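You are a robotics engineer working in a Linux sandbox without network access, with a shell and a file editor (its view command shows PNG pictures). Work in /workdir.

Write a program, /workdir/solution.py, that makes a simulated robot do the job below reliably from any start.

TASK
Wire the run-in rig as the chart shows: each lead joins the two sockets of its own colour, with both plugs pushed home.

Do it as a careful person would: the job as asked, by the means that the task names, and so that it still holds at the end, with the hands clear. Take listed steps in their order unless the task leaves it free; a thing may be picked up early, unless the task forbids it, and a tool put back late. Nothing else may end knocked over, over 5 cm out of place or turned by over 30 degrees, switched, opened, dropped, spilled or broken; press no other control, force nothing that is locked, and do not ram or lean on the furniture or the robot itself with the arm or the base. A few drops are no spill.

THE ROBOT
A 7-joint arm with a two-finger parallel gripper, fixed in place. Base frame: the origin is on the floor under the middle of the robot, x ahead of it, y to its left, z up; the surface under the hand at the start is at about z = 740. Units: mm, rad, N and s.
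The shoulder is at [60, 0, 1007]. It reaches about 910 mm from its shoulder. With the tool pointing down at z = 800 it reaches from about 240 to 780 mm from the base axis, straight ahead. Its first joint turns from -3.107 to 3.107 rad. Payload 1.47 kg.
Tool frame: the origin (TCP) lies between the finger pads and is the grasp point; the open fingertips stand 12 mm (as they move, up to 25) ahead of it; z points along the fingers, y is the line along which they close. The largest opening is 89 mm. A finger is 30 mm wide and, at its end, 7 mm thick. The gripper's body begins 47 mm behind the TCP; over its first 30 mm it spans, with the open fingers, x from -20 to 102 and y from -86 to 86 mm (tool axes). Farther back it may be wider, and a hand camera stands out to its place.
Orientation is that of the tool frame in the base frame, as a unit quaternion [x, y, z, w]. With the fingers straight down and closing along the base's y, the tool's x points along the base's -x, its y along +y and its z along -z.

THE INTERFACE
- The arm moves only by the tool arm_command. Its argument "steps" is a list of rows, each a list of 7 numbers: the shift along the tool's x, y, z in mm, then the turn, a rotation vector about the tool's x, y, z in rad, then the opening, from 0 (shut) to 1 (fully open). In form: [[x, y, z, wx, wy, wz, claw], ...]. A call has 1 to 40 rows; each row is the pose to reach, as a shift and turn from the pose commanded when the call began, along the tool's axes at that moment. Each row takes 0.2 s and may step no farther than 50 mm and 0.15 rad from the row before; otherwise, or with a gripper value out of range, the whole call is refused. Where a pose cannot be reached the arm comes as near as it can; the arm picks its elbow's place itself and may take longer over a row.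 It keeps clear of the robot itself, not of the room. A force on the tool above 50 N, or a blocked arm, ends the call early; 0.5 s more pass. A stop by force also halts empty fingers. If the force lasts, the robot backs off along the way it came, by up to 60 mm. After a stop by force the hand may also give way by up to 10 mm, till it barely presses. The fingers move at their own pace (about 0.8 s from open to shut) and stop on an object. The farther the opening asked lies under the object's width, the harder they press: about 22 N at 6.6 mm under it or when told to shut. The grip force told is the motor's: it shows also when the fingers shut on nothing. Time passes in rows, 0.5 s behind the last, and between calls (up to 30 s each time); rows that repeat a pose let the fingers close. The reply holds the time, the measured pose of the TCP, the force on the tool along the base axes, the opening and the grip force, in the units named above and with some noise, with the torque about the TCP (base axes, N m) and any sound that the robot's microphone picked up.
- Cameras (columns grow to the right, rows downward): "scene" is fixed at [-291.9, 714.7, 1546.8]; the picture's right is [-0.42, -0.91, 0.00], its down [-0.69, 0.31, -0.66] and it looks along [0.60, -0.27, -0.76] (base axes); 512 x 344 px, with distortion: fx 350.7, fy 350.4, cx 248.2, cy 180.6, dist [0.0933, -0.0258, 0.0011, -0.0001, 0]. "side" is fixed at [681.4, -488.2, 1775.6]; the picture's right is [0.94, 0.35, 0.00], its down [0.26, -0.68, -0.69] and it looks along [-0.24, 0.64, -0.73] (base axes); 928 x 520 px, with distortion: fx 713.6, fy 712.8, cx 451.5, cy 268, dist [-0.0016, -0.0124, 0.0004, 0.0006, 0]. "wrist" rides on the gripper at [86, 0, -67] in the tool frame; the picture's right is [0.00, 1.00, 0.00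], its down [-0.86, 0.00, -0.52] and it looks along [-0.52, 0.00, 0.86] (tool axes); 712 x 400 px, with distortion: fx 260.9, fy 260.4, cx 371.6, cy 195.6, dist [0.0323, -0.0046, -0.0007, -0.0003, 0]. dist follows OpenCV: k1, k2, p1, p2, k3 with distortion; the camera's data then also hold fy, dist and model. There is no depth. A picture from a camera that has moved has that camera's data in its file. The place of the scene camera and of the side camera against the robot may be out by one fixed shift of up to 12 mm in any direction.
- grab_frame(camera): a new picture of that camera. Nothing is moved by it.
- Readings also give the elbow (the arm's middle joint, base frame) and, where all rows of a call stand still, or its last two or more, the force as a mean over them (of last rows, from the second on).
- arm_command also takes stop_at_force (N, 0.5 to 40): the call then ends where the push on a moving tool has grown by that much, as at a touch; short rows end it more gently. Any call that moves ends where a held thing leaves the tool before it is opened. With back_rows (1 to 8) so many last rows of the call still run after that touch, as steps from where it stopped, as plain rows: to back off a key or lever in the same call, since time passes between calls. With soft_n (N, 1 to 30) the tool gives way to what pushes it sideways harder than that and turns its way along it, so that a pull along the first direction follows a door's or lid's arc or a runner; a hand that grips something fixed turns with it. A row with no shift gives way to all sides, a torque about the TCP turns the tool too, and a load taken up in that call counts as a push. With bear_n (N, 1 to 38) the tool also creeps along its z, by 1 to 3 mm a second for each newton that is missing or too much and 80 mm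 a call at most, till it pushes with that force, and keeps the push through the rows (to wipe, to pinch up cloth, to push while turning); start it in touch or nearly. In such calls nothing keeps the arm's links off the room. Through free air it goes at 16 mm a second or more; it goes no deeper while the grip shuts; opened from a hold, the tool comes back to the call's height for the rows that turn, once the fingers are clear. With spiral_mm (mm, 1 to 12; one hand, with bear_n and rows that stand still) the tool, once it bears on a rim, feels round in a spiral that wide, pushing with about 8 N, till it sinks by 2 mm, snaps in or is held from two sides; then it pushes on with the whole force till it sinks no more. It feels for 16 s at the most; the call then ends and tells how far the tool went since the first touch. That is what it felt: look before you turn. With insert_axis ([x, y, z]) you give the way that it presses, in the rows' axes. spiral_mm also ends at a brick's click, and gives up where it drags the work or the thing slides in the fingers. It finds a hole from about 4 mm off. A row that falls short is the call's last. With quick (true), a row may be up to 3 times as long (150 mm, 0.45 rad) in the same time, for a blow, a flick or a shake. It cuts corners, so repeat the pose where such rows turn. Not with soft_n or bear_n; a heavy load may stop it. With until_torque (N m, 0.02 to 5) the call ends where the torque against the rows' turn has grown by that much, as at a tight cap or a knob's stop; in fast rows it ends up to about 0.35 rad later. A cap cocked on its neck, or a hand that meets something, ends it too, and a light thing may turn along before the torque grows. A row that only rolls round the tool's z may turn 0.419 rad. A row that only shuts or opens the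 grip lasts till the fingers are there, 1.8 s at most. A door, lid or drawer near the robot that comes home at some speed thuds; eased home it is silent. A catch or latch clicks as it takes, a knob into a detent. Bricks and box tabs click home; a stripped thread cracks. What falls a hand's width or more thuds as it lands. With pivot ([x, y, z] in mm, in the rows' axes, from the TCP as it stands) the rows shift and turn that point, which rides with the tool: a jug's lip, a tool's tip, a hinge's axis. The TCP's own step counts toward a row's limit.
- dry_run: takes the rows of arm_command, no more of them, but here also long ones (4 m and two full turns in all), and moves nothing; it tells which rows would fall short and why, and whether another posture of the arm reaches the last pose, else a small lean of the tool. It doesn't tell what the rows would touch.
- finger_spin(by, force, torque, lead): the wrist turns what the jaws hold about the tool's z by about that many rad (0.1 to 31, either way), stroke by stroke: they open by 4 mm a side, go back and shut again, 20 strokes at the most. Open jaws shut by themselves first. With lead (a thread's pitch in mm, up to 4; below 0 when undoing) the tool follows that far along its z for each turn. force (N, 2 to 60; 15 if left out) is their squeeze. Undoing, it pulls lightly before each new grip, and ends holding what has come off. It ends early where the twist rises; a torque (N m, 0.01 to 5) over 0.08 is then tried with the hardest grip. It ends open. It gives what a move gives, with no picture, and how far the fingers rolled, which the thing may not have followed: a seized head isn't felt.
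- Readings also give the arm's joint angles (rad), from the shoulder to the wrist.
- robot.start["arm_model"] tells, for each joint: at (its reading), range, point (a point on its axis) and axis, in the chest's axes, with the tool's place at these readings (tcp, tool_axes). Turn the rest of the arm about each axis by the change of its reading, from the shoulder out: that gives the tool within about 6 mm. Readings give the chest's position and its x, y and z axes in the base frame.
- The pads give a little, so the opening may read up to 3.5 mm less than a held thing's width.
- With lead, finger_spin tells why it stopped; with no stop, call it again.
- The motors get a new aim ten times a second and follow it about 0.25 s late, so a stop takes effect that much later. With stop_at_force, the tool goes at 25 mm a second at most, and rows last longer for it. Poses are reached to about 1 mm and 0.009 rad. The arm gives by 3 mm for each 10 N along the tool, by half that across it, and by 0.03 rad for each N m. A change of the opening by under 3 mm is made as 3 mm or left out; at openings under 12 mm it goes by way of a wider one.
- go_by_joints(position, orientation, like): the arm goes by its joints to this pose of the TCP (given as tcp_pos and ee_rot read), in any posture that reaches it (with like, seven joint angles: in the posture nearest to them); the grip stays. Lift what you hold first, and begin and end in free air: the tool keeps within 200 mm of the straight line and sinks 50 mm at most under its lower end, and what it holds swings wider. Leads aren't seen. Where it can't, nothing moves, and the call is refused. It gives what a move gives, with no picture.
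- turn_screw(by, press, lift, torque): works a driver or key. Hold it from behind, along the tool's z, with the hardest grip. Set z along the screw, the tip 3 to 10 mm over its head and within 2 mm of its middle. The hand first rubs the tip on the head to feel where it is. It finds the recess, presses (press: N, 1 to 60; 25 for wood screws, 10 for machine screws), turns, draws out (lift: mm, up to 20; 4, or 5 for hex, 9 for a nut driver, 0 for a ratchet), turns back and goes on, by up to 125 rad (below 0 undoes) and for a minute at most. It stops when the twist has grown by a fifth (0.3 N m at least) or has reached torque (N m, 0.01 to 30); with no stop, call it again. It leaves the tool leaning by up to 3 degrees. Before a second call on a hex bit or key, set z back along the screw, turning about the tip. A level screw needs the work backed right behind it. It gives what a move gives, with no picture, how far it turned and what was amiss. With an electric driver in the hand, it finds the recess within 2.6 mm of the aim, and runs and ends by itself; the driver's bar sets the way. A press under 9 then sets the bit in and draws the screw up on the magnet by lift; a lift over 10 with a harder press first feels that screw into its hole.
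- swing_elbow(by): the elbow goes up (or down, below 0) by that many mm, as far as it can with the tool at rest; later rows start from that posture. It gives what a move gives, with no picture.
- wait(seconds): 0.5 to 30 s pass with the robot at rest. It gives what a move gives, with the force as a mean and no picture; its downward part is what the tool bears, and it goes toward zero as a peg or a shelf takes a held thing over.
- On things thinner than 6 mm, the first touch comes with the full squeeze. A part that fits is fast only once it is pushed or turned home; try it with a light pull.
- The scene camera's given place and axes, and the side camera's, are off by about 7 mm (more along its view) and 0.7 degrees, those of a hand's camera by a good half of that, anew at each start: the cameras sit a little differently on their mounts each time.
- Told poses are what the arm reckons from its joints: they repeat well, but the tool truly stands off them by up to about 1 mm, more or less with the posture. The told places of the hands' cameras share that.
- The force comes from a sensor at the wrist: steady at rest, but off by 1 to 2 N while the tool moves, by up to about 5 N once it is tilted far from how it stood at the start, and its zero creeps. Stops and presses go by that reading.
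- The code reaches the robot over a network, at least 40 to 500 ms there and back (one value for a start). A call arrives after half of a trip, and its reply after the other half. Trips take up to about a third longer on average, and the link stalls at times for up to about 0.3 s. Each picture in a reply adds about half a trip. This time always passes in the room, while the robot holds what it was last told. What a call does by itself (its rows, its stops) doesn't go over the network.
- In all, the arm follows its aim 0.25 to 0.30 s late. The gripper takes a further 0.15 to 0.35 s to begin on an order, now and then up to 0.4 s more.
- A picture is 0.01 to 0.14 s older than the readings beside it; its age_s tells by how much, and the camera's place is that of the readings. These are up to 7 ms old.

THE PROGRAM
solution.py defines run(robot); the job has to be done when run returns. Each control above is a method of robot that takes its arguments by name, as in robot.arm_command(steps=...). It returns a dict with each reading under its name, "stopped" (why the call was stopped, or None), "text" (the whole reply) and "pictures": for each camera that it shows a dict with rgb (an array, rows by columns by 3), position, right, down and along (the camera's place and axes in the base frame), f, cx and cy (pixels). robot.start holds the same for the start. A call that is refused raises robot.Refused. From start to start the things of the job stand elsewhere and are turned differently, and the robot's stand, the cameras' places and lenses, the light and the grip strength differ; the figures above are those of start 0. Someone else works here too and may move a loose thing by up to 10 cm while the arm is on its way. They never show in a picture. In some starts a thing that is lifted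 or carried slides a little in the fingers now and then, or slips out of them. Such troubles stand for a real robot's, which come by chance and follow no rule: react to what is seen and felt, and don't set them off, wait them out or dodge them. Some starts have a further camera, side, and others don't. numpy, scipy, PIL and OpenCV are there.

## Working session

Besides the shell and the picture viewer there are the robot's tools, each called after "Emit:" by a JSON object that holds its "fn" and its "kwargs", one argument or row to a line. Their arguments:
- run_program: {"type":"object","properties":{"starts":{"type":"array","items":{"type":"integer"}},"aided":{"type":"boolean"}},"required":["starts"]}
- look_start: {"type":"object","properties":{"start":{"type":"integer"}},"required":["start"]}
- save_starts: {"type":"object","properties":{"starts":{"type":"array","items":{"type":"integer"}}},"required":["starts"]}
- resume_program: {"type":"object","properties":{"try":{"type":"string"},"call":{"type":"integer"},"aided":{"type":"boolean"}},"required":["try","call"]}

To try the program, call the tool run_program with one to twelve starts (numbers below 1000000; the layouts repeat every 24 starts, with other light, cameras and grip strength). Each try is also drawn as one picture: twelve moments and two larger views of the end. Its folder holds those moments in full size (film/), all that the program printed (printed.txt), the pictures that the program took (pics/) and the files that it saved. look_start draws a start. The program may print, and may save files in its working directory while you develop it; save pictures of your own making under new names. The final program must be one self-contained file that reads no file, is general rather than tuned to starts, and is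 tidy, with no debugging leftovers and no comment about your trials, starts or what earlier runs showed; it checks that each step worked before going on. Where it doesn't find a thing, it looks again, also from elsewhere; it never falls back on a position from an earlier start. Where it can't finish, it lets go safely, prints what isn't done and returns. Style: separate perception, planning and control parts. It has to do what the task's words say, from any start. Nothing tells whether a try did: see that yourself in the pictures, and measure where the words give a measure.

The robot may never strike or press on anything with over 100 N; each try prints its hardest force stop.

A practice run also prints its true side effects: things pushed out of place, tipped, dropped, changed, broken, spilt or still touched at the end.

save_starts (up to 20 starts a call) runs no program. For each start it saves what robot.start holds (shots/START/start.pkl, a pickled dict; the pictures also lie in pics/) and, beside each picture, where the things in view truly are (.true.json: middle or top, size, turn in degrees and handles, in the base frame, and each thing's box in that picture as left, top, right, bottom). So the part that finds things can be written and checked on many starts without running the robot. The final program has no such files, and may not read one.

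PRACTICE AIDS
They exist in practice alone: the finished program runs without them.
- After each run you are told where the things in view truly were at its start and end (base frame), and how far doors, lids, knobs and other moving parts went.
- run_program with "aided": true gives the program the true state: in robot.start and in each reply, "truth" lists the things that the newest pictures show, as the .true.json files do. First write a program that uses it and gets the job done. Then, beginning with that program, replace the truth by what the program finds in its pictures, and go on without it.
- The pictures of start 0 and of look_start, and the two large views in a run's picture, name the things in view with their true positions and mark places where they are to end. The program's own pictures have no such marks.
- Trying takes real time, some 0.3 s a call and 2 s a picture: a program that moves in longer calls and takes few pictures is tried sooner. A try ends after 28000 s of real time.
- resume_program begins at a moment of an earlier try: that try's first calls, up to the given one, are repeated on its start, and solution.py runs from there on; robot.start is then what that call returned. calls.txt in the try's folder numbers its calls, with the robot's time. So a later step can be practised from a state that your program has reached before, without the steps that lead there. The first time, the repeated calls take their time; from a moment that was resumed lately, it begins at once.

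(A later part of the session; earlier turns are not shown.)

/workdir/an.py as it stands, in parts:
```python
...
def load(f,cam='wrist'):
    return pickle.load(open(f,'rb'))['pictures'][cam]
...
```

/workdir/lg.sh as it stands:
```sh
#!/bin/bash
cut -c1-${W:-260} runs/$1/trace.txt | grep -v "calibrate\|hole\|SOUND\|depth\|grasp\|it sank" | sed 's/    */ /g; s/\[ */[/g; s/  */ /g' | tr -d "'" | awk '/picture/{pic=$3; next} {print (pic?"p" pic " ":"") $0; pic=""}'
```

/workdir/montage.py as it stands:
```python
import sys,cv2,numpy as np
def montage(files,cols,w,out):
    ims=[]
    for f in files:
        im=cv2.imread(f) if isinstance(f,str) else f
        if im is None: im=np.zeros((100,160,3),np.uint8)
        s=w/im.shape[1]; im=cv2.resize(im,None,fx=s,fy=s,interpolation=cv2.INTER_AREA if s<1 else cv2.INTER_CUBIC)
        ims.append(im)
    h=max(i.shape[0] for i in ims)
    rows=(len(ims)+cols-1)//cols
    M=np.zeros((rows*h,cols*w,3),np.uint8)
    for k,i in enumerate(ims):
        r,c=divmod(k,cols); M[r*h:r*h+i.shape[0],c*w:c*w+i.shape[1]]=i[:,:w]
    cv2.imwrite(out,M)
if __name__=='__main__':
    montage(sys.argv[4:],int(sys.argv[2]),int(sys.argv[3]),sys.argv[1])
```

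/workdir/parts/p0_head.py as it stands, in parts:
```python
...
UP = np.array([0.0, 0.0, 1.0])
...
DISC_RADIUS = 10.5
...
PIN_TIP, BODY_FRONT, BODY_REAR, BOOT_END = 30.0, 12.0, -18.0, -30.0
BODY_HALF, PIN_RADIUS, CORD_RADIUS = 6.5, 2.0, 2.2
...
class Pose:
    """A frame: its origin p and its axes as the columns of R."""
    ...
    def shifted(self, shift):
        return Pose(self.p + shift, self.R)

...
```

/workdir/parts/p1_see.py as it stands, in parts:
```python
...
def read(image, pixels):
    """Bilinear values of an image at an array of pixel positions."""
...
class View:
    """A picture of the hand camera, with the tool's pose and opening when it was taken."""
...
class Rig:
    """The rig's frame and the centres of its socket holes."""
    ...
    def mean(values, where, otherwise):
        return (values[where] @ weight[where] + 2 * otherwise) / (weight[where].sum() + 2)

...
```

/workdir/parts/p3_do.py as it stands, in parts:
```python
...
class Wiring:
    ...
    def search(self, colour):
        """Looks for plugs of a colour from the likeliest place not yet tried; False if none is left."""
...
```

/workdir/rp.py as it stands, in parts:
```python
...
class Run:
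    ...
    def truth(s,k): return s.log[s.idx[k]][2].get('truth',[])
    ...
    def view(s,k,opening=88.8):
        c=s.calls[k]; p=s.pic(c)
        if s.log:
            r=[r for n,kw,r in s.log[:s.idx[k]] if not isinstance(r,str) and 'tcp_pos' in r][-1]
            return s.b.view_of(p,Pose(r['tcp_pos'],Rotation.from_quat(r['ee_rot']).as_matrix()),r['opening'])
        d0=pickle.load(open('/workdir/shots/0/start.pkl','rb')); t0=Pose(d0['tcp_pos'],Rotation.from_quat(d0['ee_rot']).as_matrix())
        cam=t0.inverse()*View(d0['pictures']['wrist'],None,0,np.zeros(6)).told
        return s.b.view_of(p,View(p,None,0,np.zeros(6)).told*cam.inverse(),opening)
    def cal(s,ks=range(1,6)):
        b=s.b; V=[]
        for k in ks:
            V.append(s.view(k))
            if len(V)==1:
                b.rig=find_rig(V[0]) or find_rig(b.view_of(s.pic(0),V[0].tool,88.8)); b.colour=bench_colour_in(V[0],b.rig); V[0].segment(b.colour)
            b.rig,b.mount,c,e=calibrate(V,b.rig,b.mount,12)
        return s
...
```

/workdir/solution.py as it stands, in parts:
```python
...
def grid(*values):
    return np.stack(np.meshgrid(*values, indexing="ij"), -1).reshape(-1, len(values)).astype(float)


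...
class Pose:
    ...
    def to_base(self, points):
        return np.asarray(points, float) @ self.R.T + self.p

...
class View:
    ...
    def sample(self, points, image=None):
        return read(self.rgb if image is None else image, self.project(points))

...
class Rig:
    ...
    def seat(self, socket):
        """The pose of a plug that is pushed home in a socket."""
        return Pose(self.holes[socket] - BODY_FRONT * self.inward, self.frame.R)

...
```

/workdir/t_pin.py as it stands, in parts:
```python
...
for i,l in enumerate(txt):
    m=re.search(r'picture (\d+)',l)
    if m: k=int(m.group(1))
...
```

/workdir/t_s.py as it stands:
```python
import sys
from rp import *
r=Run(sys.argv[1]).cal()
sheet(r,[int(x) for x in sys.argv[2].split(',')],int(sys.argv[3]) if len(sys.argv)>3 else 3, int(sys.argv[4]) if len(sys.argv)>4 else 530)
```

View /workdir/tmp/m.png

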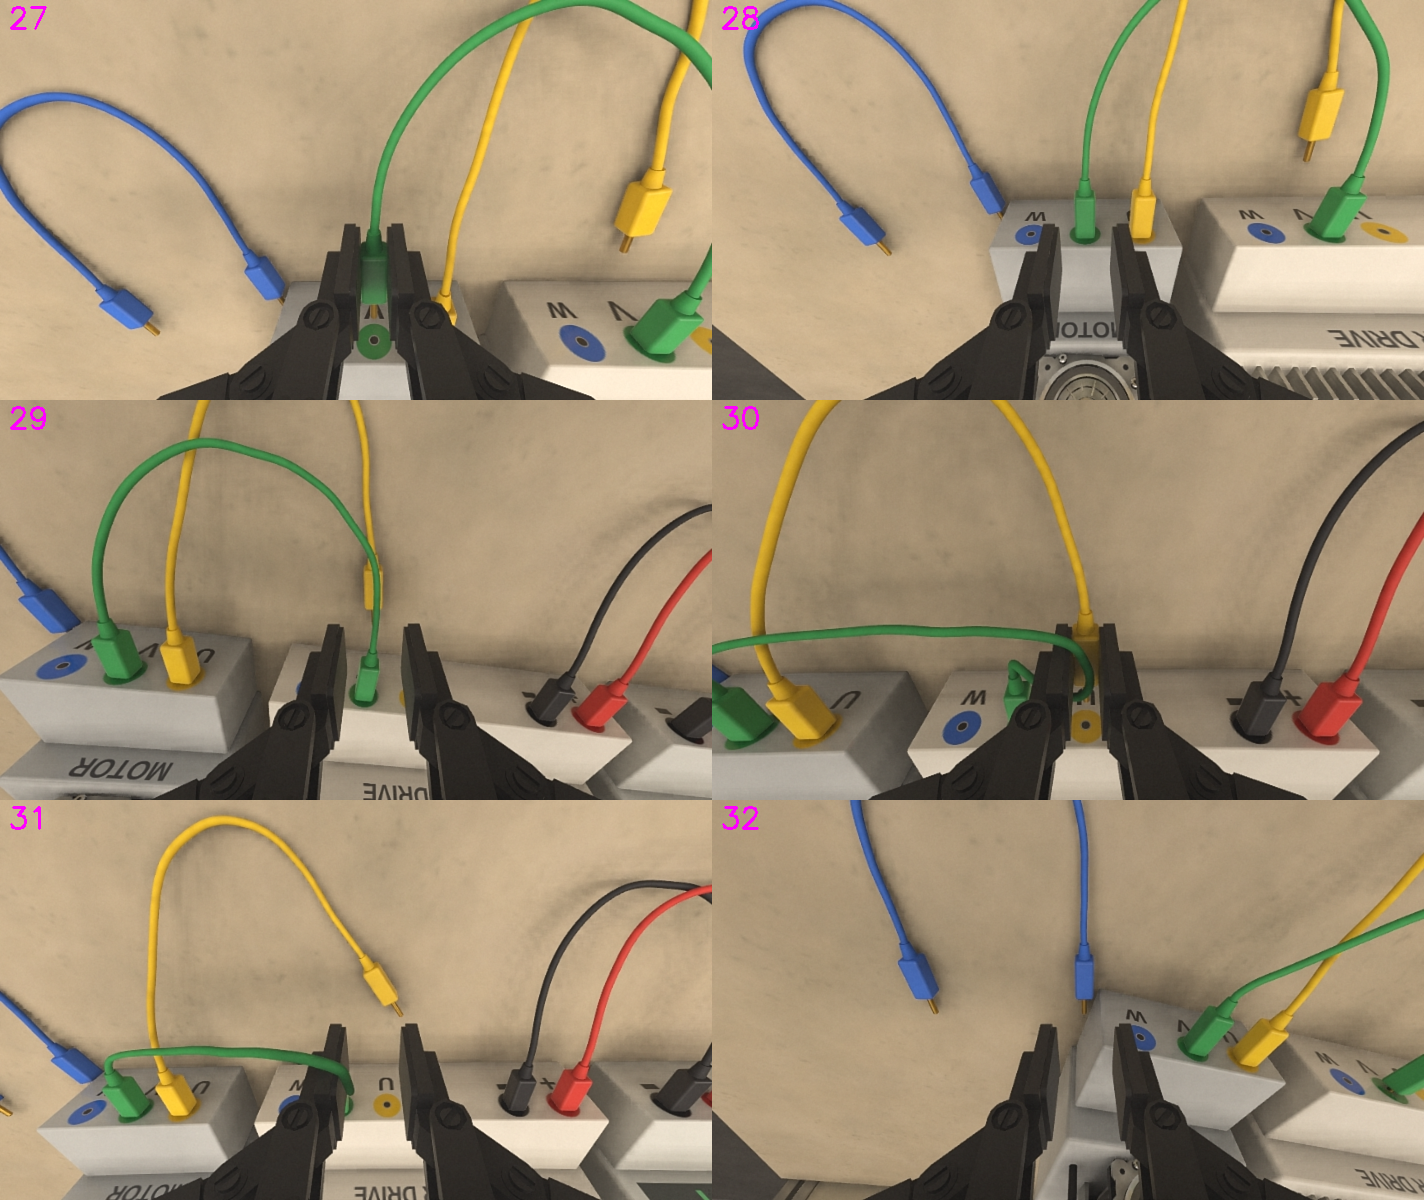

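```bash
cd /workdir && ./lg.sh 012_start57 | grep -A2 "MOVE\|SETB" | grep -v "^--" | awk '$1+0>150 && $1+0<366 || /^p/' | head -50; cat > t_stats.py <<'E'
import glob,re,sys,collections,numpy as np
col=['red','black','red','black','yellow','green','blue','yellow','green','blue']
G=collections.defaultdict(list); D=collections.defaultdict(list)
for f in sorted(glob.glob('runs/01[1-9]*/trace.txt')):
    L=open(f).read().split('\n'); last=None
    for l in L:
        m=re.search(r'depth \[\s*([-\d.]+)',l)
        if m: last=float(m[1])
        m=re.search(r'gap (\d) ([-\d.]+)',l)
        if m:
            G[col[int(m[1])]].append(float(m[2]))
            if last is not None: D[col[int(m[1])]].append((last,float(m[2]),f[5:-10],m[1]))
            last=None
for c in G:
    print(c,len(G[c]),np.sort(G[c])[:3],np.median(G[c]),np.sort(G[c])[-14:])
    d=sorted(D[c]); print('   depth',len(d),np.median([x[0] for x in d]),d[:5],d[-1])
E
python3 t_stats.py
```

```text
p6  43.3 loose *bla [-80.9 45.3 6.9] h5 0.95 | *bla [-91.9 160. 6.9] h5 0.94 ; kept 8
p9  82.4 loose *bla [-90.9 161.9 6.6] h-0 0.99 ; kept 8
p12  114.5 loose *red [-27.1 320. 6.8] h34 0.99 | *red [-93. 414.8 6.8] h34 0.98 ; kept 6
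 153.6 MOVE (red, [-93. 414.8 6.8] h34, 0.74, 0) [gre>yel]
 153.6 pick (body, set 8, 26.0, 1.5, lean 0, direct, , 0.0 0.0 0.0, [0. -2.9])
p15  158.4 loose *red [-102.4 359.8 7.2] h64 0.99 ; kept 6
 196.4 MOVE (green, [-141. -60.1 7. ] h-0, 0.99, 5) [gre>yel]
 196.4 pick (body, set 8, 26.0, 5.3, lean 0, direct, , 2.5 2.5 2.6, [0.4 -3. ])
p19  200.1 loose *gre [-140.9 -175.7 6.4] h1 0.98 | *gre [-138.6 -60.7 6.7] h-2 0.91 ; kept 4
 227.7 MOVE (yellow, [-31.7 -159.1 7.3] h15, 0.98, 7) [gre>yel]
 227.7 pick (body, set 8, 26.0, 1.5, lean 0, direct, , 0.2 0.2 0.7, [0. 2.7])
 239.7 by joints [0.873, 0.11, -0.302, 1.995, 0.038, 1.045, 2.644]
 292.8 MOVE (green, [-140.9 -175.7 6.4] h1, 0.73, 8) [gre>yel]
 292.8 pick (body, set 8, 26.0, 5.3, lean 0, direct, , 2.5 2.5 2.5, [0. 2.9])
p25  325.0 loose *gre [-159.7 -185.5 6.8] h-52 0.99 ; kept 3
 364.9 MOVE (yellow, [-64.2 -49.6 7.3] h10, 0.98, 4) []
 364.9 pick (body, set 8, 26.0, 5.3, lean 0, direct, , 2.6 2.6 2.8, [0.6 -3. ])
p29  369.9 loose *yel [-64. -48.5 6.7] h11 0.75 ; kept 2
p35  449.6 loose *blu [-53.5 -298.4 6.8] h-45 0.99 ; kept 1
p38  479.4 loose *yel [-84.2 -10.5 6.8] h30 0.99 ; kept 0
p41  515.4 gap 8 0.0
green 68 [-2.2 -2.2 -0.6] -0.3 [0.  0.1 0.1 0.1 0.2 0.5 0.6 0.7 0.8 1.1 1.3 1.7 2.  3. ]
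   depth 35 17.2 [(14.6, 2.0, '012_start52', '8'), (15.4, -2.2, '012_start52', '5'), (16.4, -0.1, '012_start48', '8'), (16.5, 0.0, '012_start53', '5'), (16.6, -0.4, '012_start50', '5')] (18.6, -0.4, '011_start11', '8')
red 72 [-2.3 -2.2 -2.1] -0.3 [-0.1 -0.1  0.   0.   0.   0.   0.1  0.1  0.1  0.1  0.1  0.3  1.3  5. ]
   depth 39 16.9 [(14.2, 5.0, '012_start58', '2'), (16.0, 0.3, '011_start10', '2'), (16.1, -0.2, '012_start48', '2'), (16.1, 0.0, '012_start55', '2'), (16.2, 0.1, '011_start31', '0')] (19.4, -0.5, '012_start49', '0')
black 69 [-2.5 -2.4 -2.3] -0.3 [0.  0.  0.  0.  0.1 0.1 0.1 0.2 0.2 0.2 0.3 1.7 1.8 5.5]
   depth 36 16.8 [(14.5, 5.5, '012_start49', '3'), (15.7, -0.4, '012_start55', '3'), (16.0, 0.3, '011_start31', '1'), (16.1, -2.5, '012_start52', '1'), (16.1, -0.1, '011_start10', '1')] (18.0, -0.4, '011_start25', '1')
blue 69 [-2.3 -2.3 -0.7] -0.3 [-0.2 -0.2 -0.1 -0.1 -0.1 -0.1  0.   0.1  0.4  1.1  1.2  1.3  1.3  1.4]
   depth 37 17.0 [(15.3, -2.3, '012_start52', '6'), (15.7, 1.4, '012_start52', '9'), (16.4, -0.5, '011_start8', '9'), (16.4, 0.4, '012_start53', '9'), (16.4, 1.3, '011_start9', '9')] (17.9, -0.4, '012_start54', '6')
yellow 67 [-0.6 -0.5 -0.5] 0.8 [1.2 1.2 1.2 1.3 1.4 1.4 1.4 1.5 1.5 1.7 2.1 2.1 2.5 6.7]
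   depth 33 16.9 [(14.3, 6.7, '011_start11', '7'), (15.9, 1.0, '011_start9', '7'), (16.1, 1.5, '011_start10', '7'), (16.2, 0.6, '012_start53', '7'), (16.3, 1.3, '011_start31', '7')] (18.4, 0.9, '011_start31', '4')
```

```bash
cd /workdir && cat rp.py && cat > t_gap.py <<'E'
import sys,re,glob
from rp import *
import solution as S
tiles=[]
def tile(r,k,s,txt):
    v=r.view(k); seat=r.rig.seat(s)
    x=np.arange(-36,24,0.25); y=np.arange(-14,14,0.25)
    im=v.sample(seat.to_base(S.grid(x,y,[6.5]))).reshape(len(x),len(y),3).astype(np.uint8).copy()
    for xx in (12,-18):
        j=int((xx+36)*4); im[j,:8]=(255,0,255); im[j,-8:]=(255,0,255)
    cv2.putText(im,txt,(2,12),0,0.4,(255,255,255),1); return im
want=eval(sys.argv[2])
for name in sys.argv[1].split(','):
    r=Run(name).cal(); pic=None
    for l in open(f'runs/{name}/trace.txt'):
        m=re.search(r'picture (\d+)',l)
        if m: pic=int(m[1])
        m=re.search(r'gap (\d) ([-\d.]+)',l)
        if m and want(int(m[1]),float(m[2])): tiles.append(tile(r,pic,int(m[1]),f'{name[-2:]} p{pic} {m[1]}:{m[2]}'))
while len(tiles)%12: tiles.append(tiles[0]*0)
cv2.imwrite('tmp/m.png',np.vstack([np.hstack(tiles[i:i+12]) for i in range(0,len(tiles),12)])[...,::-1])
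E
python3 t_gap.py 012_start49,012_start52,012_start57,011_start9,011_start10,011_start11,011_start31 "lambda s,g: abs(g)>0.95"
```

```text
"""Helpers to look at recorded runs."""
import pickle,sys,re,glob
exec(''.join(open(f'/workdir/parts/{p}.py').read() for p in ('p0_head','p1_see','p2_plan','p3_do')))
from montage import montage
np.set_printoptions(precision=2,suppress=True,linewidth=200)
import json,os
class Run:
    def __init__(s,name):
        s.dir=f'/workdir/runs/{name}'; s.b=Bench()
        s.calls=[None]+sorted(int(os.path.basename(f).split('_')[0]) for f in glob.glob(s.dir+'/pics/*_wrist.png'))[1:]
        s.log=pickle.load(open(s.dir+'/log.pkl','rb')) if os.path.exists(s.dir+'/log.pkl') else None
        s.idx=[0]+[i for i,(a,_,_) in enumerate(s.log) if a=='grab_frame'] if s.log else None
    def truth(s,k): return s.log[s.idx[k]][2].get('truth',[])
    def pic(s,call):
        f=s.dir+'/pics/%03d_wrist'%call; return dict(json.load(open(f+'.json')),rgb=cv2.imread(f+'.png')[:,:,::-1])
    def view(s,k,opening=88.8):
        c=s.calls[k]; p=s.pic(c)
        if s.log:
            r=[r for n,kw,r in s.log[:s.idx[k]] if not isinstance(r,str) and 'tcp_pos' in r][-1]
            return s.b.view_of(p,Pose(r['tcp_pos'],Rotation.from_quat(r['ee_rot']).as_matrix()),r['opening'])
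        d0=pickle.load(open('/workdir/shots/0/start.pkl','rb')); t0=Pose(d0['tcp_pos'],Rotation.from_quat(d0['ee_rot']).as_matrix())
        cam=t0.inverse()*View(d0['pictures']['wrist'],None,0,np.zeros(6)).told
        return s.b.view_of(p,View(p,None,0,np.zeros(6)).told*cam.inverse(),opening)
    def cal(s,ks=range(1,6)):
        b=s.b; V=[]
        for k in ks:
            V.append(s.view(k))
            if len(V)==1:
                b.rig=find_rig(V[0]) or find_rig(b.view_of(s.pic(0),V[0].tool,88.8)); b.colour=bench_colour_in(V[0],b.rig); V[0].segment(b.colour)
            b.rig,b.mount,c,e=calibrate(V,b.rig,b.mount,12)
        return s
def bgr(v): return v.rgb[:,:,::-1].clip(0,255).astype(np.uint8).copy()
def zoom(v,centre,half,scale,poses=(),text='',img=None):
    u,w=np.round(centre).astype(int); hx,hy=half; u=np.clip(u,hx,v.shape[1]-hx); w=np.clip(w,hy,v.shape[0]-hy)
    im=bgr(v) if img is None else img
    c=cv2.resize(im[w-hy:w+hy,u-hx:u+hx],None,fx=scale,fy=scale,interpolation=cv2.INTER_CUBIC)
    for p in poses:
        for part in PLUG_PARTS: cv2.polylines(c,[cv2.convexHull(((v.project(p.to_base(part))-[u-hx,w-hy]+.5)*scale).astype(np.int32))],True,(255,255,255))
    cv2.putText(c,str(text),(3,16),0,.55,(255,0,255),2); return c
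def sheet(run,ks,cols=3,w=530):
    ims=[]
    for k in ks:
        im=bgr(run.view(k)); cv2.putText(im,str(k),(8,28),0,1,(255,0,255),2); ims.append(im)
    montage(ims,cols,w,'/workdir/tmp/m.png')Traceback (most recent call last):
  File "/workdir/t_gap.py", line 19, in <module>
    if m and want(int(m[1]),float(m[2])): tiles.append(tile(r,pic,int(m[1]),f'{name[-2:]} p{pic} {m[1]}:{m[2]}'))
                                                       ~~~~^^^^^^^^^^^^^^^^^^^^^^^^^^^^^^^^^^^^^^^^^^^^^^^^^^^^^
  File "/workdir/t_gap.py", line 6, in tile
    v=r.view(k); seat=r.rig.seat(s)
                      ^^^^^
AttributeError: 'Run' object has no attribute 'rig'
```

View /workdir/tmp/m.png

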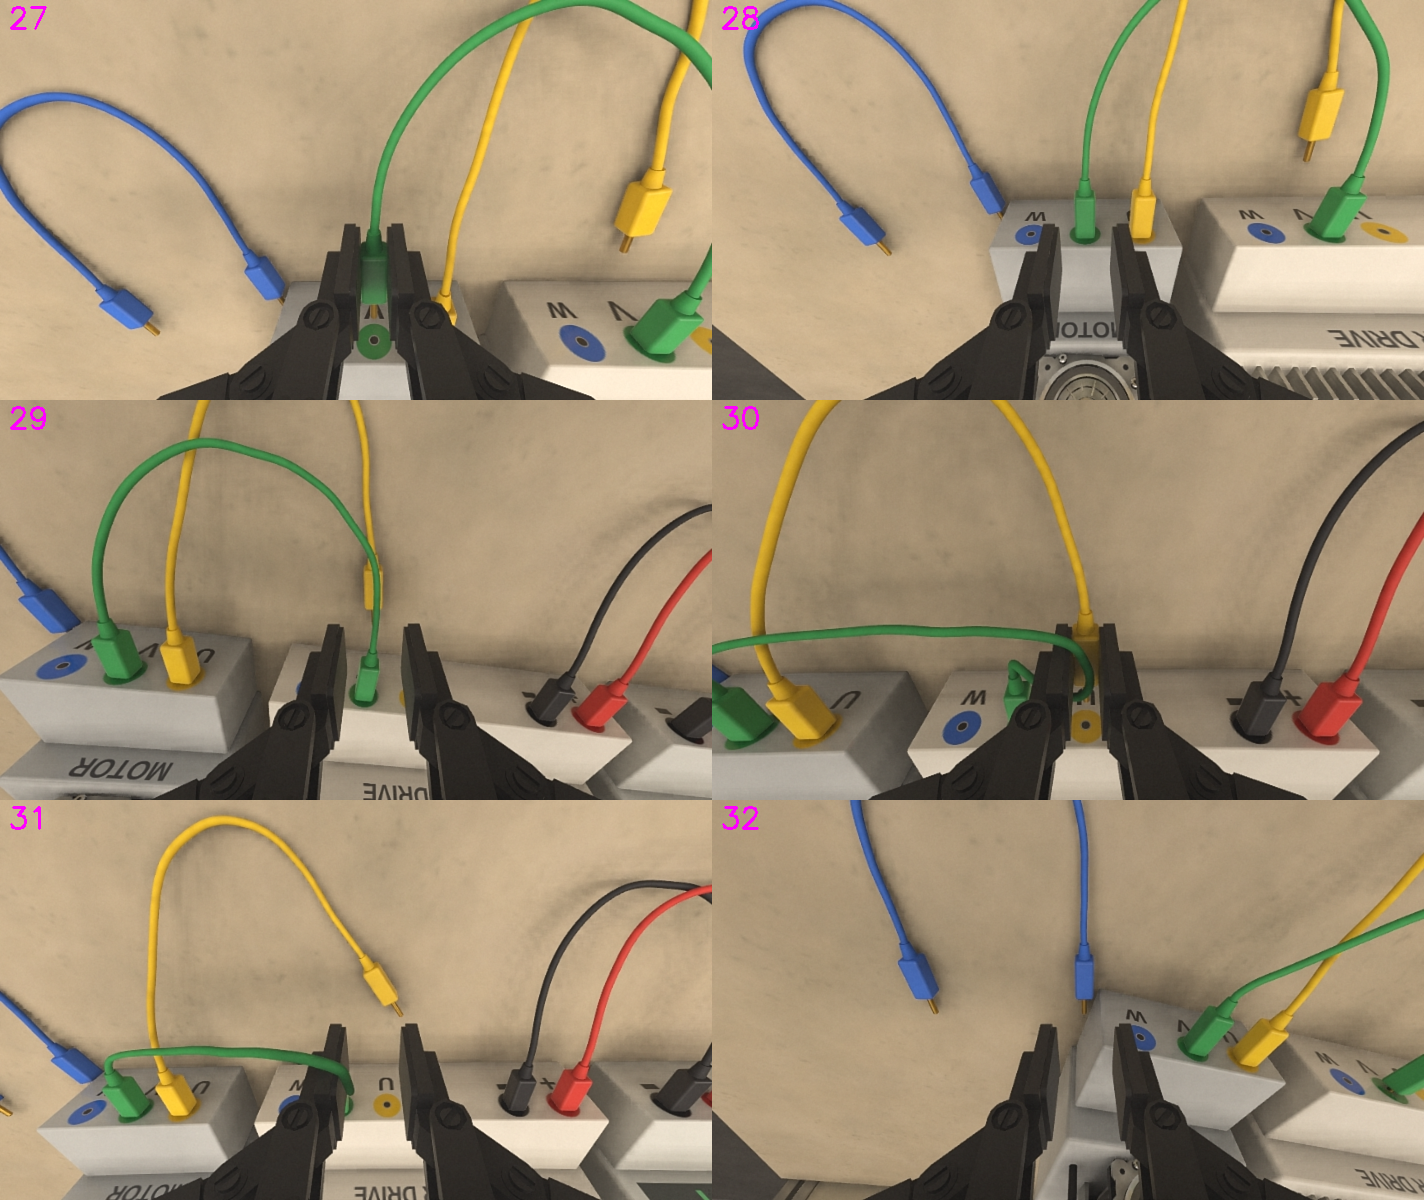

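```bash
cd /workdir && sed -i 's/^import solution as S$//; s/S\.grid/grid/; s/r\.rig\.seat/r.b.rig.seat/' t_gap.py && python3 t_gap.py 012_start49,012_start52,012_start57,011_start9,011_start10,011_start11,011_start31 "lambda s,g: abs(g)>0.95" && echo ok
```

```text
ok
```

View /workdir/tmp/m.png

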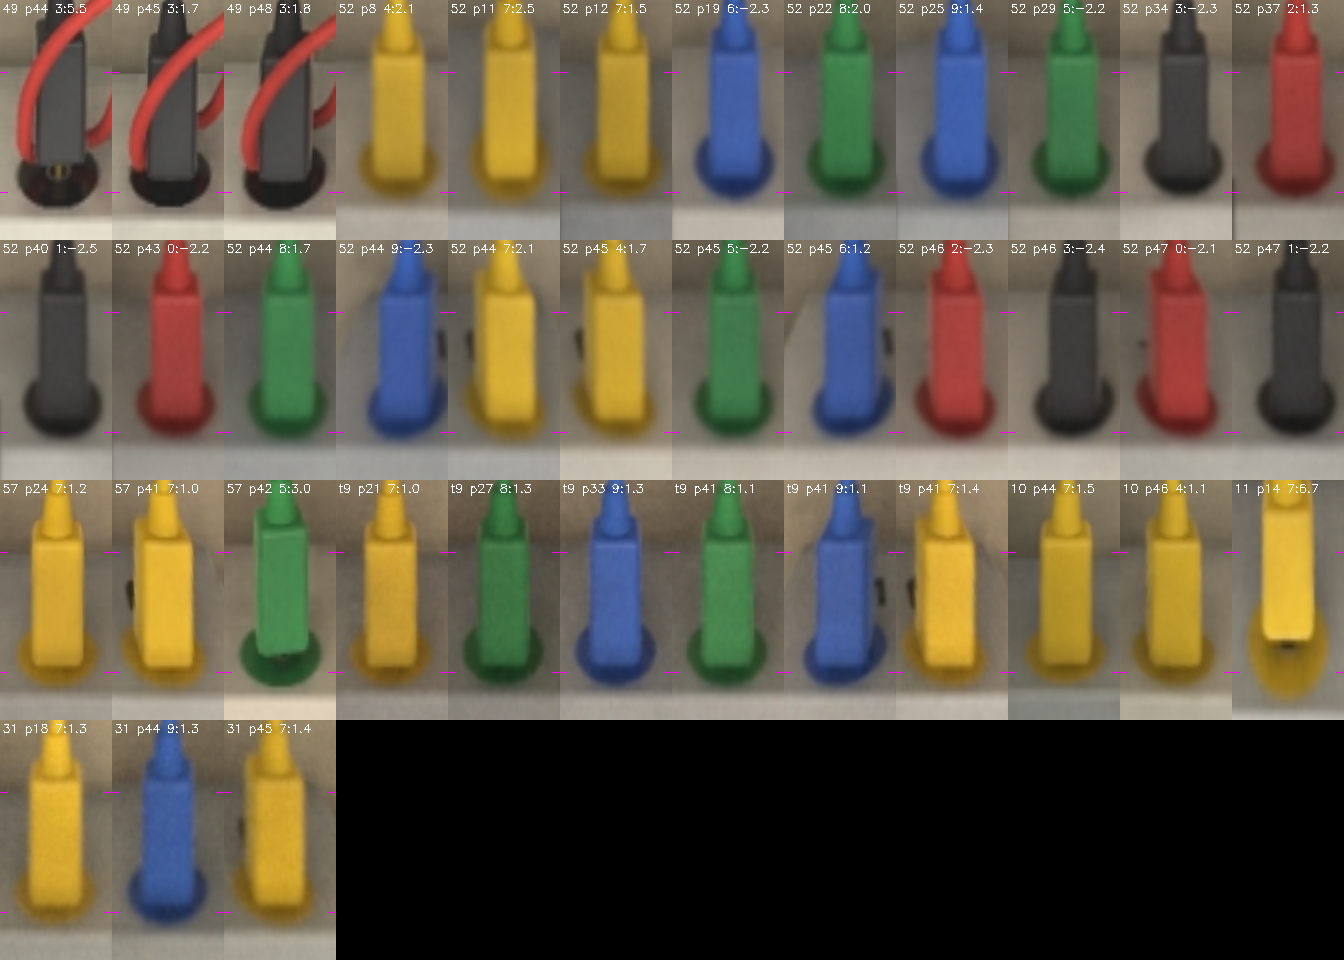

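```bash
cd /workdir && cat > t_gapdata.py <<'E'
import sys,re,glob
from rp import *
data=[]
for f in sorted(glob.glob('runs/01[12]*/trace.txt')):
    name=f.split('/')[1]
    if not os.path.exists(f'runs/{name}/log.pkl'): continue
    r=Run(name).cal(); pic=None
    for l in open(f):
        m=re.search(r'picture (\d+)',l)
        if m: pic=int(m[1])
        m=re.search(r'gap (\d) ([-\d.]+)',l)
        if m:
            v=r.view(pic); s=int(m[1])
            data.append((name,pic,s,float(m[2]),v.camera.p,v.camera.R,v.focal,v.centre,v.dist,r.b.rig.holes,r.calls[pic],r.b.colour))
pickle.dump(data,open('tmp/gapdata.pkl','wb')); print(len(data))
E
python3 t_gapdata.py
```

```text
324
```

```bash
cd /workdir && cat > t_gap2.py <<'E'
from rp import *
data=pickle.load(open('tmp/gapdata.pkl','rb'))
def mk(d):
    name,pic,s,g,cp,cR,f,c,dist,holes,call,colour=d
    v=View.__new__(View); v.rgb=cv2.imread(f'runs/{name}/pics/%03d_wrist.png'%call)[:,:,::-1].astype(np.float32); v.shape=v.rgb.shape[:2]
    v.focal,v.centre,v.dist,v.camera=f,c,dist,Pose(cp,cR); v.bench_colour=colour
    return v,Rig(holes)
def disc_centre(view,centre,rig):
    angles=np.radians(np.r_[np.arange(-42,43,6),np.arange(138,223,6)])
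    spokes=np.outer(np.cos(angles),rig.left)+np.outer(np.sin(angles),UP)
    circle=np.c_[np.cos(angles),np.sin(angles),np.ones_like(angles)]
    radii=np.arange(8,14.1,0.25)
    for _ in range(3):
        profile=view.sample(centre+spokes[:,None]*radii[:,None])
        disc,face=np.median(profile[:,:4],(0,1)),np.median(profile[:,-4:],(0,1))
        share=(profile-face)@(disc-face)/max(np.sum((disc-face)**2),1.0)
        edge=radii[0]-0.125+0.25*np.clip(share,0,1).sum(1)
        fit=least_squares(lambda x: np.r_[circle@x-edge,0.1*x[:2]],[0,0,DISC_RADIUS],loss='cauchy',f_scale=0.3)
        centre=centre+fit.x[0]*rig.left+fit.x[1]*UP
    return centre
def prof(v,seat,x,gaps,half=4):
    c=v.sample(seat.to_base(grid(x-gaps,np.arange(-half,half+.1),[BODY_HALF]))).reshape(len(gaps),-1,3)
    l=np.log(c.max(-1)+5)
    return np.median(ndimage.gaussian_filter1d(l,8,0,order=1,mode='nearest'),1)
if __name__=='__main__':
  out=[]
  gaps=np.arange(-2,16,0.1)
  for d in data:
    v,rig=mk(d); s=d[2]; seat=rig.seat(s)
    c=disc_centre(v,rig.holes[s],rig); sh=rig.frame.R.T@(c-rig.holes[s])
    row=[]
    for st in (seat,seat.shifted(c-rig.holes[s])):
        f,r=prof(v,st,BODY_FRONT,gaps),-prof(v,st,BODY_REAR,gaps)
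        row+=[gaps[f.argmax()],gaps[r.argmax()],gaps[(f+r).argmax()]]
    out.append((d[0],d[1],s,d[3],sh[1],sh[2],*row))
  pickle.dump(out,open('tmp/gapout.pkl','wb'))
  A=np.array([o[2:] for o in out]); names=np.array([o[0] for o in out])
  for n in sorted(set(names)):
    a=A[names==n]; print(n,len(a),'med',np.median(a[:,1:],0),'mad',np.percentile(np.abs(a[:,1:]-np.median(a[:,1:],0)),90,axis=0))
  for s in range(10):
    a=A[A[:,0]==s]; print(s,'med',np.median(a[:,1:],0),'mad',np.percentile(np.abs(a[:,1:]-np.median(a[:,1:],0)),90,axis=0))
  for o in out:
    if o[3]>2.6 or (o[0]=='012_start49' and o[2]==3): print(o[:3],np.array(o[3:]))
E
python3 t_gap2.py
```

```text
011_start10 20 med [-0.05  0.23 -1.11  1.9   2.75  2.3   0.9   2.1   1.45] mad [0.97 0.5  0.46 0.61 0.67 0.62 0.5  0.41 0.46]
011_start11 21 med [-0.2   0.56 -0.45  1.3   2.1   1.6   1.    1.9   1.3 ] mad [0.9  0.53 0.34 0.3  0.3  0.4  0.3  0.3  0.3 ]
011_start24 20 med [-0.2  -0.08 -0.6   1.35  2.1   1.75  0.8   1.7   1.25] mad [0.93 0.49 0.53 0.35 0.51 0.37 0.51 0.7  0.46]
011_start25 20 med [-0.35 -0.08 -0.1   0.8   1.65  1.2   0.7   1.7   1.1 ] mad [0.54 0.55 0.99 0.8  1.07 0.7  0.41 0.51 0.51]
011_start26 20 med [-0.2   0.02 -0.76  1.45  2.55  1.95  0.85  2.1   1.3 ] mad [0.91 0.39 0.55 0.55 0.65 0.66 0.35 0.4  0.61]
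011_start31 20 med [ 0.   -0.04 -1.2   1.8   2.6   2.2   0.7   1.95  1.3 ] mad [1.3  0.36 0.75 0.31 0.32 0.31 0.61 0.37 0.6 ]
011_start8 20 med [-0.3   0.21 -0.29  1.15  1.9   1.5   1.    1.75  1.35] mad [0.3  0.47 0.79 0.55 0.61 0.51 0.3  0.36 0.25]
011_start9 20 med [-0.2  -0.02 -0.64  1.4   2.15  1.7   0.85  1.75  1.3 ] mad [1.5  0.48 0.54 0.4  0.45 0.4  0.35 0.35 0.3 ]
012_start48 20 med [-0.3  -0.15 -0.55  1.15  2.3   1.7   0.7   1.65  1.15] mad [1.12 0.47 0.53 0.46 0.7  0.6  0.42 0.48 0.55]
012_start49 21 med [-0.3   0.45  0.02  1.    1.9   1.3   0.9   1.7   1.1 ] mad [2.   0.68 0.71 1.6  1.7  1.8  1.5  1.7  1.8 ]
012_start50 20 med [-0.3   0.93 -0.76  1.3   2.2   1.7   0.75  1.7   1.15] mad [0.3  0.42 0.57 0.3  0.5  0.4  0.45 0.33 0.45]
012_start51 20 med [-0.4   0.31 -0.52  1.3   2.15  1.7   0.8   1.8   1.3 ] mad [1.51 0.48 0.49 0.51 0.65 0.51 0.41 0.4  0.4 ]
012_start52 21 med [-2.1   1.96 -2.92  3.4   4.1   3.8   0.8   2.1   1.5 ] mad [4.2  0.57 0.5  0.4  0.5  0.4  0.4  0.6  0.6 ]
012_start55 20 med [-0.4   0.88 -1.35  1.85  2.85  2.3   0.65  2.    1.25] mad [0.4  0.4  0.62 0.68 0.95 0.9  0.66 0.52 0.76]
012_start57 21 med [-0.2   0.28 -0.56  1.6   2.4   1.8   1.1   2.    1.5 ] mad [1.2  0.47 0.73 0.5  0.6  0.5  0.5  0.5  0.5 ]
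012_start59 20 med [-0.2   0.48 -0.48  1.35  2.25  1.7   0.9   1.9   1.3 ] mad [1.02 0.53 0.8  0.45 0.65 0.52 0.3  0.4  0.21]
0 med [-0.3  -0.05 -0.4   1.15  2.1   1.6   0.9   1.8   1.3 ] mad [0.4  0.93 1.33 0.95 1.2  1.   0.4  0.59 0.39]
1 med [-0.3   0.45 -0.33  1.4   1.85  1.65  1.1   1.7   1.4 ] mad [0.5  0.67 1.23 1.39 1.77 1.5  0.4  0.78 0.68]
2 med [-0.25  0.03 -0.5   1.35  2.45  1.75  0.9   2.    1.3 ] mad [0.34 0.94 1.05 1.04 1.34 1.05 0.3  0.59 0.4 ]
3 med [-0.4   0.37 -0.43  1.6   2.3   1.9   0.9   2.    1.6 ] mad [1.98 0.7  1.2  1.4  1.5  1.58 0.7  0.84 0.84]
4 med [-0.1  -0.02 -0.59  1.3   2.3   1.65  0.8   1.85  1.1 ] mad [1.18 0.96 0.76 0.69 0.87 0.84 0.4  0.45 0.49]
5 med [-0.4   0.18 -0.66  1.4   2.2   1.7   0.8   1.8   1.2 ] mad [1.06 0.67 0.55 1.   1.3  1.14 0.6  0.5  0.6 ]
6 med [-0.4   0.47 -0.67  1.3   2.25  1.7   0.7   1.8   1.15] mad [0.3  0.72 1.25 0.59 0.55 0.5  0.58 0.3  0.62]
7 med [ 1.    0.05 -0.78  1.6   2.4   1.9   0.8   2.    1.2 ] mad [1.37 0.69 0.9  1.35 1.36 1.45 0.3  0.37 0.4 ]
8 med [-0.2   0.16 -0.8   1.5   2.4   1.9   0.8   1.9   1.3 ] mad [1.27 0.84 0.73 0.49 0.5  0.59 0.3  0.39 0.4 ]
9 med [-0.3   0.5  -0.82  1.55  2.45  1.95  0.85  2.    1.35] mad [1.58 0.78 1.64 0.64 0.55 0.64 0.84 0.58 0.45]
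('011_start11', 14, 7) [ 6.7   0.03 -0.48  7.9  10.2   8.    7.3   9.7   7.3 ]
('012_start49', 44, 3) [ 5.5   0.75 -0.35  6.7  12.7   7.1   6.5  13.3   6.9 ]
('012_start49', 45, 3) [1.7  0.64 0.21 3.1  3.6  3.5  3.3  4.3  3.6 ]
('012_start49', 48, 3) [ 1.8   0.61 -0.32  2.6   3.8   3.1   2.4   3.4   2.9 ]
('012_start57', 42, 5) [ 3.    0.12 -0.49  4.4   5.6   4.8   4.    5.3   4.4 ]
```

```bash
cd /workdir && python3 -c "
import pickle,numpy as np
o=pickle.load(open('tmp/gapout.pkl','rb'))
o.sort(key=lambda r:-r[-1])
for r in o[:16]+o[-5:]: print(r[:3],np.round(r[3:],1))
"; grep calibrate runs/012_start52/trace.txt; grep "hole\|SPIRAL" runs/012_start52/trace.txt | cut -c1-60
```

```text
('011_start11', 14, 7) [ 6.7  0.  -0.5  7.9 10.2  8.   7.3  9.7  7.3]
('012_start49', 44, 3) [ 5.5  0.8 -0.4  6.7 12.7  7.1  6.5 13.3  6.9]
('012_start57', 43, 6) [-0.6  5.6  5.7  1.6  2.2  1.9  6.2  5.   5.8]
('012_start57', 42, 5) [ 3.   0.1 -0.5  4.4  5.6  4.8  4.   5.3  4.4]
('012_start49', 45, 3) [1.7 0.6 0.2 3.1 3.6 3.5 3.3 4.3 3.6]
('012_start49', 48, 3) [ 1.8  0.6 -0.3  2.6  3.8  3.1  2.4  3.4  2.9]
('012_start55', 43, 1) [-0.4  0.5 -1.6  3.8  3.9  3.9  5.9  2.7  2.9]
('011_start25', 41, 9) [-0.2  0.4  1.   1.6  2.9  1.8  2.5  3.5  2.7]
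('012_start52', 40, 1) [-2.5  1.8 -2.6  3.4  4.3  4.1  1.2  2.7  2.4]
('012_start52', 47, 1) [-2.2  2.5 -3.5  4.   5.   4.7  1.1  2.6  2.4]
('011_start26', 41, 3) [ 0.1  0.  -1.1  2.   3.2  2.9  1.1  2.5  2.2]
('011_start31', 9, 1) [ 0.3 -0.  -0.9  1.8  2.7  2.5  1.1  2.2  2.1]
('012_start49', 46, 9) [-0.3  1.1  0.9  1.1  2.1  1.4  1.8  2.7  2.1]
('012_start52', 19, 6) [-2.3  1.8 -2.8  3.8  4.5  4.1  1.1  2.6  2.1]
('012_start55', 36, 3) [-0.4  1.1 -1.6  1.9  3.8  2.6  0.4  2.9  2.1]
('011_start10', 38, 3) [ 0.   0.8 -0.9  2.1  2.8  2.6  1.4  2.3  2. ]
('011_start25', 42, 4) [-0.1 -0.7 -0.   0.6  1.4  0.8  0.4  1.5  0.6]
('011_start25', 42, 5) [-0.5 -0.2 -0.2  0.4  1.3  0.8  0.2  1.3  0.6]
('012_start51', 42, 4) [ 1.1 -0.2 -1.3  1.4  2.5  1.7  0.1  1.4  0.6]
('012_start55', 41, 6) [-0.7  0.9 -1.5  1.3  2.8  1.8 -0.1  1.7  0.5]
('012_start50', 35, 4) [-0.6  1.  -1.   1.1  2.6  1.2  0.3  2.   0.3]
   3.0 calibrate [-0.   0.  -0.1] [-0.1 -0.1 -0.1] [569.7 315.4 740. ] [9] 0.04
   6.9 calibrate [-3.2 -0.4  0.5] [-0.1 -0.3  0.2] [571.8 311.1 739.6] [9, 3] 0.02
   9.1 calibrate [-1.8 -4.4 -1.2] [-0.4 -0.2  0.2] [568.1 311.7 740.3] [9, 3, 5] 0.03
  11.5 calibrate [-1.8 -4.6 -1.8] [-0.4 -0.2  0.2] [567.9 311.8 740.8] [9, 3, 5, 8] 0.06
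  14.8 calibrate [-1.3 -4.5 -1.6] [-0.4 -0.2  0.1] [568.  312.3 740.9] [9, 3, 5, 8, 4] 0.06
  64.4    hole [ 0.   1.4 -2.3]
  74.1    SPIRAL
 103.5    hole [ 0.   1.2 -1.9]
 112.9    SPIRAL
 200.7    hole [-0.   1.4 -2.2]
 231.7    hole [-0.   1.4 -2.2]
 260.9    hole [-0.   1.7 -2.4]
 381.7    hole [ 0.   1.7 -2.4]
 391.1    SPIRAL
 432.6    hole [-0.   1.7 -2.1]
 442.2    SPIRAL
 478.0    hole [ 0.   1.7 -1.9]
 487.4    SPIRAL
 514.3    hole [ 0.   1.2 -1.9]
 523.5    SPIRAL
 556.3    hole [ 0.   2.1 -2.9]
 565.7    SPIRAL
```

```bash
cd /workdir && cat > t_calerr.py <<'E'
from rp import *
for f in sorted(glob.glob('runs/01[12]*/log.pkl')):
    name=f.split('/')[1]; r=Run(name).cal(); rig=r.b.rig
    E=[]
    for k in range(len(r.idx)-4,len(r.idx)):
        for t in r.truth(k):
            if 'plug' in t['name']:
                p=np.array(t.get('middle',t.get('top')),float)
                d=[rig.frame.R.T@(p-rig.seat(s).p) for s in range(10)]; d=min(d,key=np.linalg.norm)
                if np.linalg.norm(d)<10: E.append(d)
    H=[eval(re.sub(r'(\d\.?) +',r'\1,',m)) for m in re.findall(r'hole (\[.*\])',open(f'runs/{name}/trace.txt').read())]
    print(name,len(E),'plug-seat',np.mean(E,0),np.std(E,0),'hole',np.mean(H,0)[1:],'mount',r.b.mount[:3],np.degrees(r.b.mount[3:]),open(f'runs/{name}/trace.txt').read().count('SPIRAL'))
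E
python3 - <<'E'
import pickle
L=pickle.load(open('/workdir/runs/012_start52/log.pkl','rb'))
print([r for a,k,r in L if a=='grab_frame'][-1]['truth'][:3])
E
python3 t_calerr.py
```

```text
[{'name': 'red lead', 'centre': [361.0, 365.0, 772.0], 'corners': [[449.0, 371.0, 786.0], [367.0, 453.0, 786.0], [310.0, 371.0, 764.0], [372.0, 313.0, 764.0]], 'top_z': 786.0}, {'name': 'red plug', 'centre': [387.0, 473.0, 786.0], 'size': [13.0, 13.0, 60.0], 'yaw': -45.0, 'tilt': 90, 'foot_top_z': [779.0, 793.0]}, {'name': 'red plug', 'centre': [469.0, 391.0, 786.0], 'size': [13.0, 13.0, 60.0], 'yaw': -45.0, 'tilt': 90, 'foot_top_z': [779.0, 793.0]}]
011_start10 0 plug-seat nan nan hole [ 0.22 -0.47] mount [2.43 1.75 1.76] [-0.13 -0.01 -0.44] 4
011_start11 0 plug-seat nan nan hole [ 0.26 -0.25] mount [-0.69  0.11 -2.74] [-0.16 -0.03 -0.1 ] 2
011_start24 0 plug-seat nan nan hole [ 0.06 -0.31] mount [-4.37 -0.02 -7.33] [ 0.48 -0.18 -0.34] 0
011_start25 0 plug-seat nan nan hole [ 0.03 -0.12] mount [ 2.78 -0.83  1.47] [-0.32  0.1  -0.15] 1
011_start26 0 plug-seat nan nan hole [-0.22 -0.  ] mount [5.01 2.13 5.24] [-0.27  0.24 -0.14] 2
011_start31 0 plug-seat nan nan hole [-0.23 -0.44] mount [4.32 1.15 8.58] [-0.07  0.2   0.18] 2
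011_start8 0 plug-seat nan nan hole [ 0.26 -0.28] mount [ 3.38  3.83 -6.22] [-0.02  0.1  -0.14] 0
011_start9 0 plug-seat nan nan hole [-0.03 -0.61] mount [-1.08  0.95 -3.48] [-0.11  0.58 -0.23] 2
012_start48 0 plug-seat nan nan hole [-0.01 -0.43] mount [ 0.72 -5.27  6.84] [0.1  0.05 0.23] 3
012_start49 0 plug-seat nan nan hole [0.26 0.07] mount [ 2.75 -0.31  0.29] [ 0.08  0.07 -0.22] 1
012_start50 0 plug-seat nan nan hole [ 0.53 -0.12] mount [ 3.97 -1.11  8.89] [-0.25  0.4  -0.31] 2
012_start51 0 plug-seat nan nan hole [ 0.48 -0.25] mount [ 5.54 -4.   -5.24] [-0.58 -0.32 -0.02] 2
012_start52 0 plug-seat nan nan hole [ 1.55 -2.22] mount [-1.29 -4.47 -1.58] [-0.4  -0.2   0.14] 7
012_start55 0 plug-seat nan nan hole [ 0.34 -0.42] mount [ 2.68 -4.57  4.94] [-0.07  0.06 -0.01] 3
012_start57 0 plug-seat nan nan hole [ 0.24 -0.42] mount [ 0.52  0.91 -2.39] [ 0.02 -0.49  0.44] 4
012_start59 0 plug-seat nan nan hole [ 0.07 -0.49] mount [-3.22  2.04 -2.71] [0.17 0.79 0.28] 1
numpy/_core/fromnumeric.py:3860: RuntimeWarning: Mean of empty slice.
  return _methods._mean(a, axis=axis, dtype=dtype,
numpy/_core/_methods.py:144: RuntimeWarning: invalid value encountered in scalar divide
  ret = ret.dtype.type(ret / rcount)
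numpy/_core/_methods.py:222: RuntimeWarning: Degrees of freedom <= 0 for slice
  ret = _var(a, axis=axis, dtype=dtype, out=out, ddof=ddof,
numpy/_core/_methods.py:180: RuntimeWarning: invalid value encountered in divide
  arrmean = um.true_divide(arrmean, div, out=arrmean,
numpy/_core/_methods.py:214: RuntimeWarning: invalid value encountered in scalar divide
  ret = ret.dtype.type(ret / rcount)
```

```bash
cd /workdir && sed -i "s/t.get('middle',t.get('top'))/t['centre']/; s/np.linalg.norm(d)<10/np.linalg.norm(d)<25/" t_calerr.py && python3 t_calerr.py 2>&1 | cut -c1-150; python3 - <<'E'
import pickle
L=pickle.load(open('/workdir/runs/012_start52/log.pkl','rb'))
print([t for t in [r for a,k,r in L if a=='grab_frame'][-1]['truth'] if 'plug' not in t['name'] and 'lead' not in t['name']])
E
python3 t_s.py 012_start52 1,2,3,4,5,7 2 712
```

```text
011_start10 40 plug-seat [-1.8  -0.95 -0.75] [0.23 0.29 0.08] hole [ 0.22 -0.47] mount [2.43 1.75 1.76] [-0.13 -0.01 -0.44] 4
011_start11 40 plug-seat [ 0.14 -0.35  0.4 ] [0.29 0.3  0.08] hole [ 0.26 -0.25] mount [-0.69  0.11 -2.74] [-0.16 -0.03 -0.1 ] 2
011_start24 40 plug-seat [ 0.1   0.57 -0.38] [0.19 0.44 0.09] hole [ 0.06 -0.31] mount [-4.37 -0.02 -7.33] [ 0.48 -0.18 -0.34] 0
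011_start25 40 plug-seat [ 0.09  0.43 -0.33] [0.44 0.26 0.14] hole [ 0.03 -0.12] mount [ 2.78 -0.83  1.47] [-0.32  0.1  -0.15] 1
011_start26 40 plug-seat [-0.44 -0.5   0.29] [0.29 0.41 0.12] hole [-0.22 -0.  ] mount [5.01 2.13 5.24] [-0.27  0.24 -0.14] 2
011_start31 40 plug-seat [-0.36 -1.6   0.35] [0.31 0.27 0.05] hole [-0.23 -0.44] mount [4.32 1.15 8.58] [-0.07  0.2   0.18] 2
011_start8 40 plug-seat [-0.29  0.94 -0.21] [0.57 0.24 0.06] hole [ 0.26 -0.28] mount [ 3.38  3.83 -6.22] [-0.02  0.1  -0.14] 0
011_start9 40 plug-seat [-0.79  1.15 -1.57] [0.41 0.34 0.12] hole [-0.03 -0.61] mount [-1.08  0.95 -3.48] [-0.11  0.58 -0.23] 2
012_start48 40 plug-seat [ 0.53  0.2  -1.38] [0.52 0.37 0.12] hole [-0.01 -0.43] mount [ 0.72 -5.27  6.84] [0.1  0.05 0.23] 3
012_start49 40 plug-seat [0.37 1.2  0.61] [0.68 0.4  0.12] hole [0.26 0.07] mount [ 2.75 -0.31  0.29] [ 0.08  0.07 -0.22] 1
012_start50 40 plug-seat [-0.03  0.67  0.9 ] [0.25 0.33 0.06] hole [ 0.53 -0.12] mount [ 3.97 -1.11  8.89] [-0.25  0.4  -0.31] 2
012_start51 40 plug-seat [-0.61  1.35 -0.17] [0.31 0.29 0.12] hole [ 0.48 -0.25] mount [ 5.54 -4.   -5.24] [-0.58 -0.32 -0.02] 2
012_start52 40 plug-seat [-2.53  0.12 -1.1 ] [0.3  0.29 0.07] hole [ 1.55 -2.22] mount [-1.29 -4.47 -1.58] [-0.4  -0.2   0.14] 7
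012_start55 40 plug-seat [-0.94 -1.2   0.4 ] [0.44 0.33 0.06] hole [ 0.34 -0.42] mount [ 2.68 -4.57  4.94] [-0.07  0.06 -0.01] 3
012_start57 40 plug-seat [0.26 0.38 0.49] [0.51 0.26 0.11] hole [ 0.24 -0.42] mount [ 0.52  0.91 -2.39] [ 0.02 -0.49  0.44] 4
012_start59 40 plug-seat [-1.01  0.3  -0.42] [0.39 0.3  0.06] hole [ 0.07 -0.49] mount [-3.22  2.04 -2.71] [0.17 0.79 0.28] 1
[{'name': 'wiring chart', 'centre': [798.0, 600.0, 873.0], 'size': [420.0, 193.0, 265.0], 'yaw': -45.0, 'tilt': 0, 'foot_top_z': [740.0, 1005.0]}]
```

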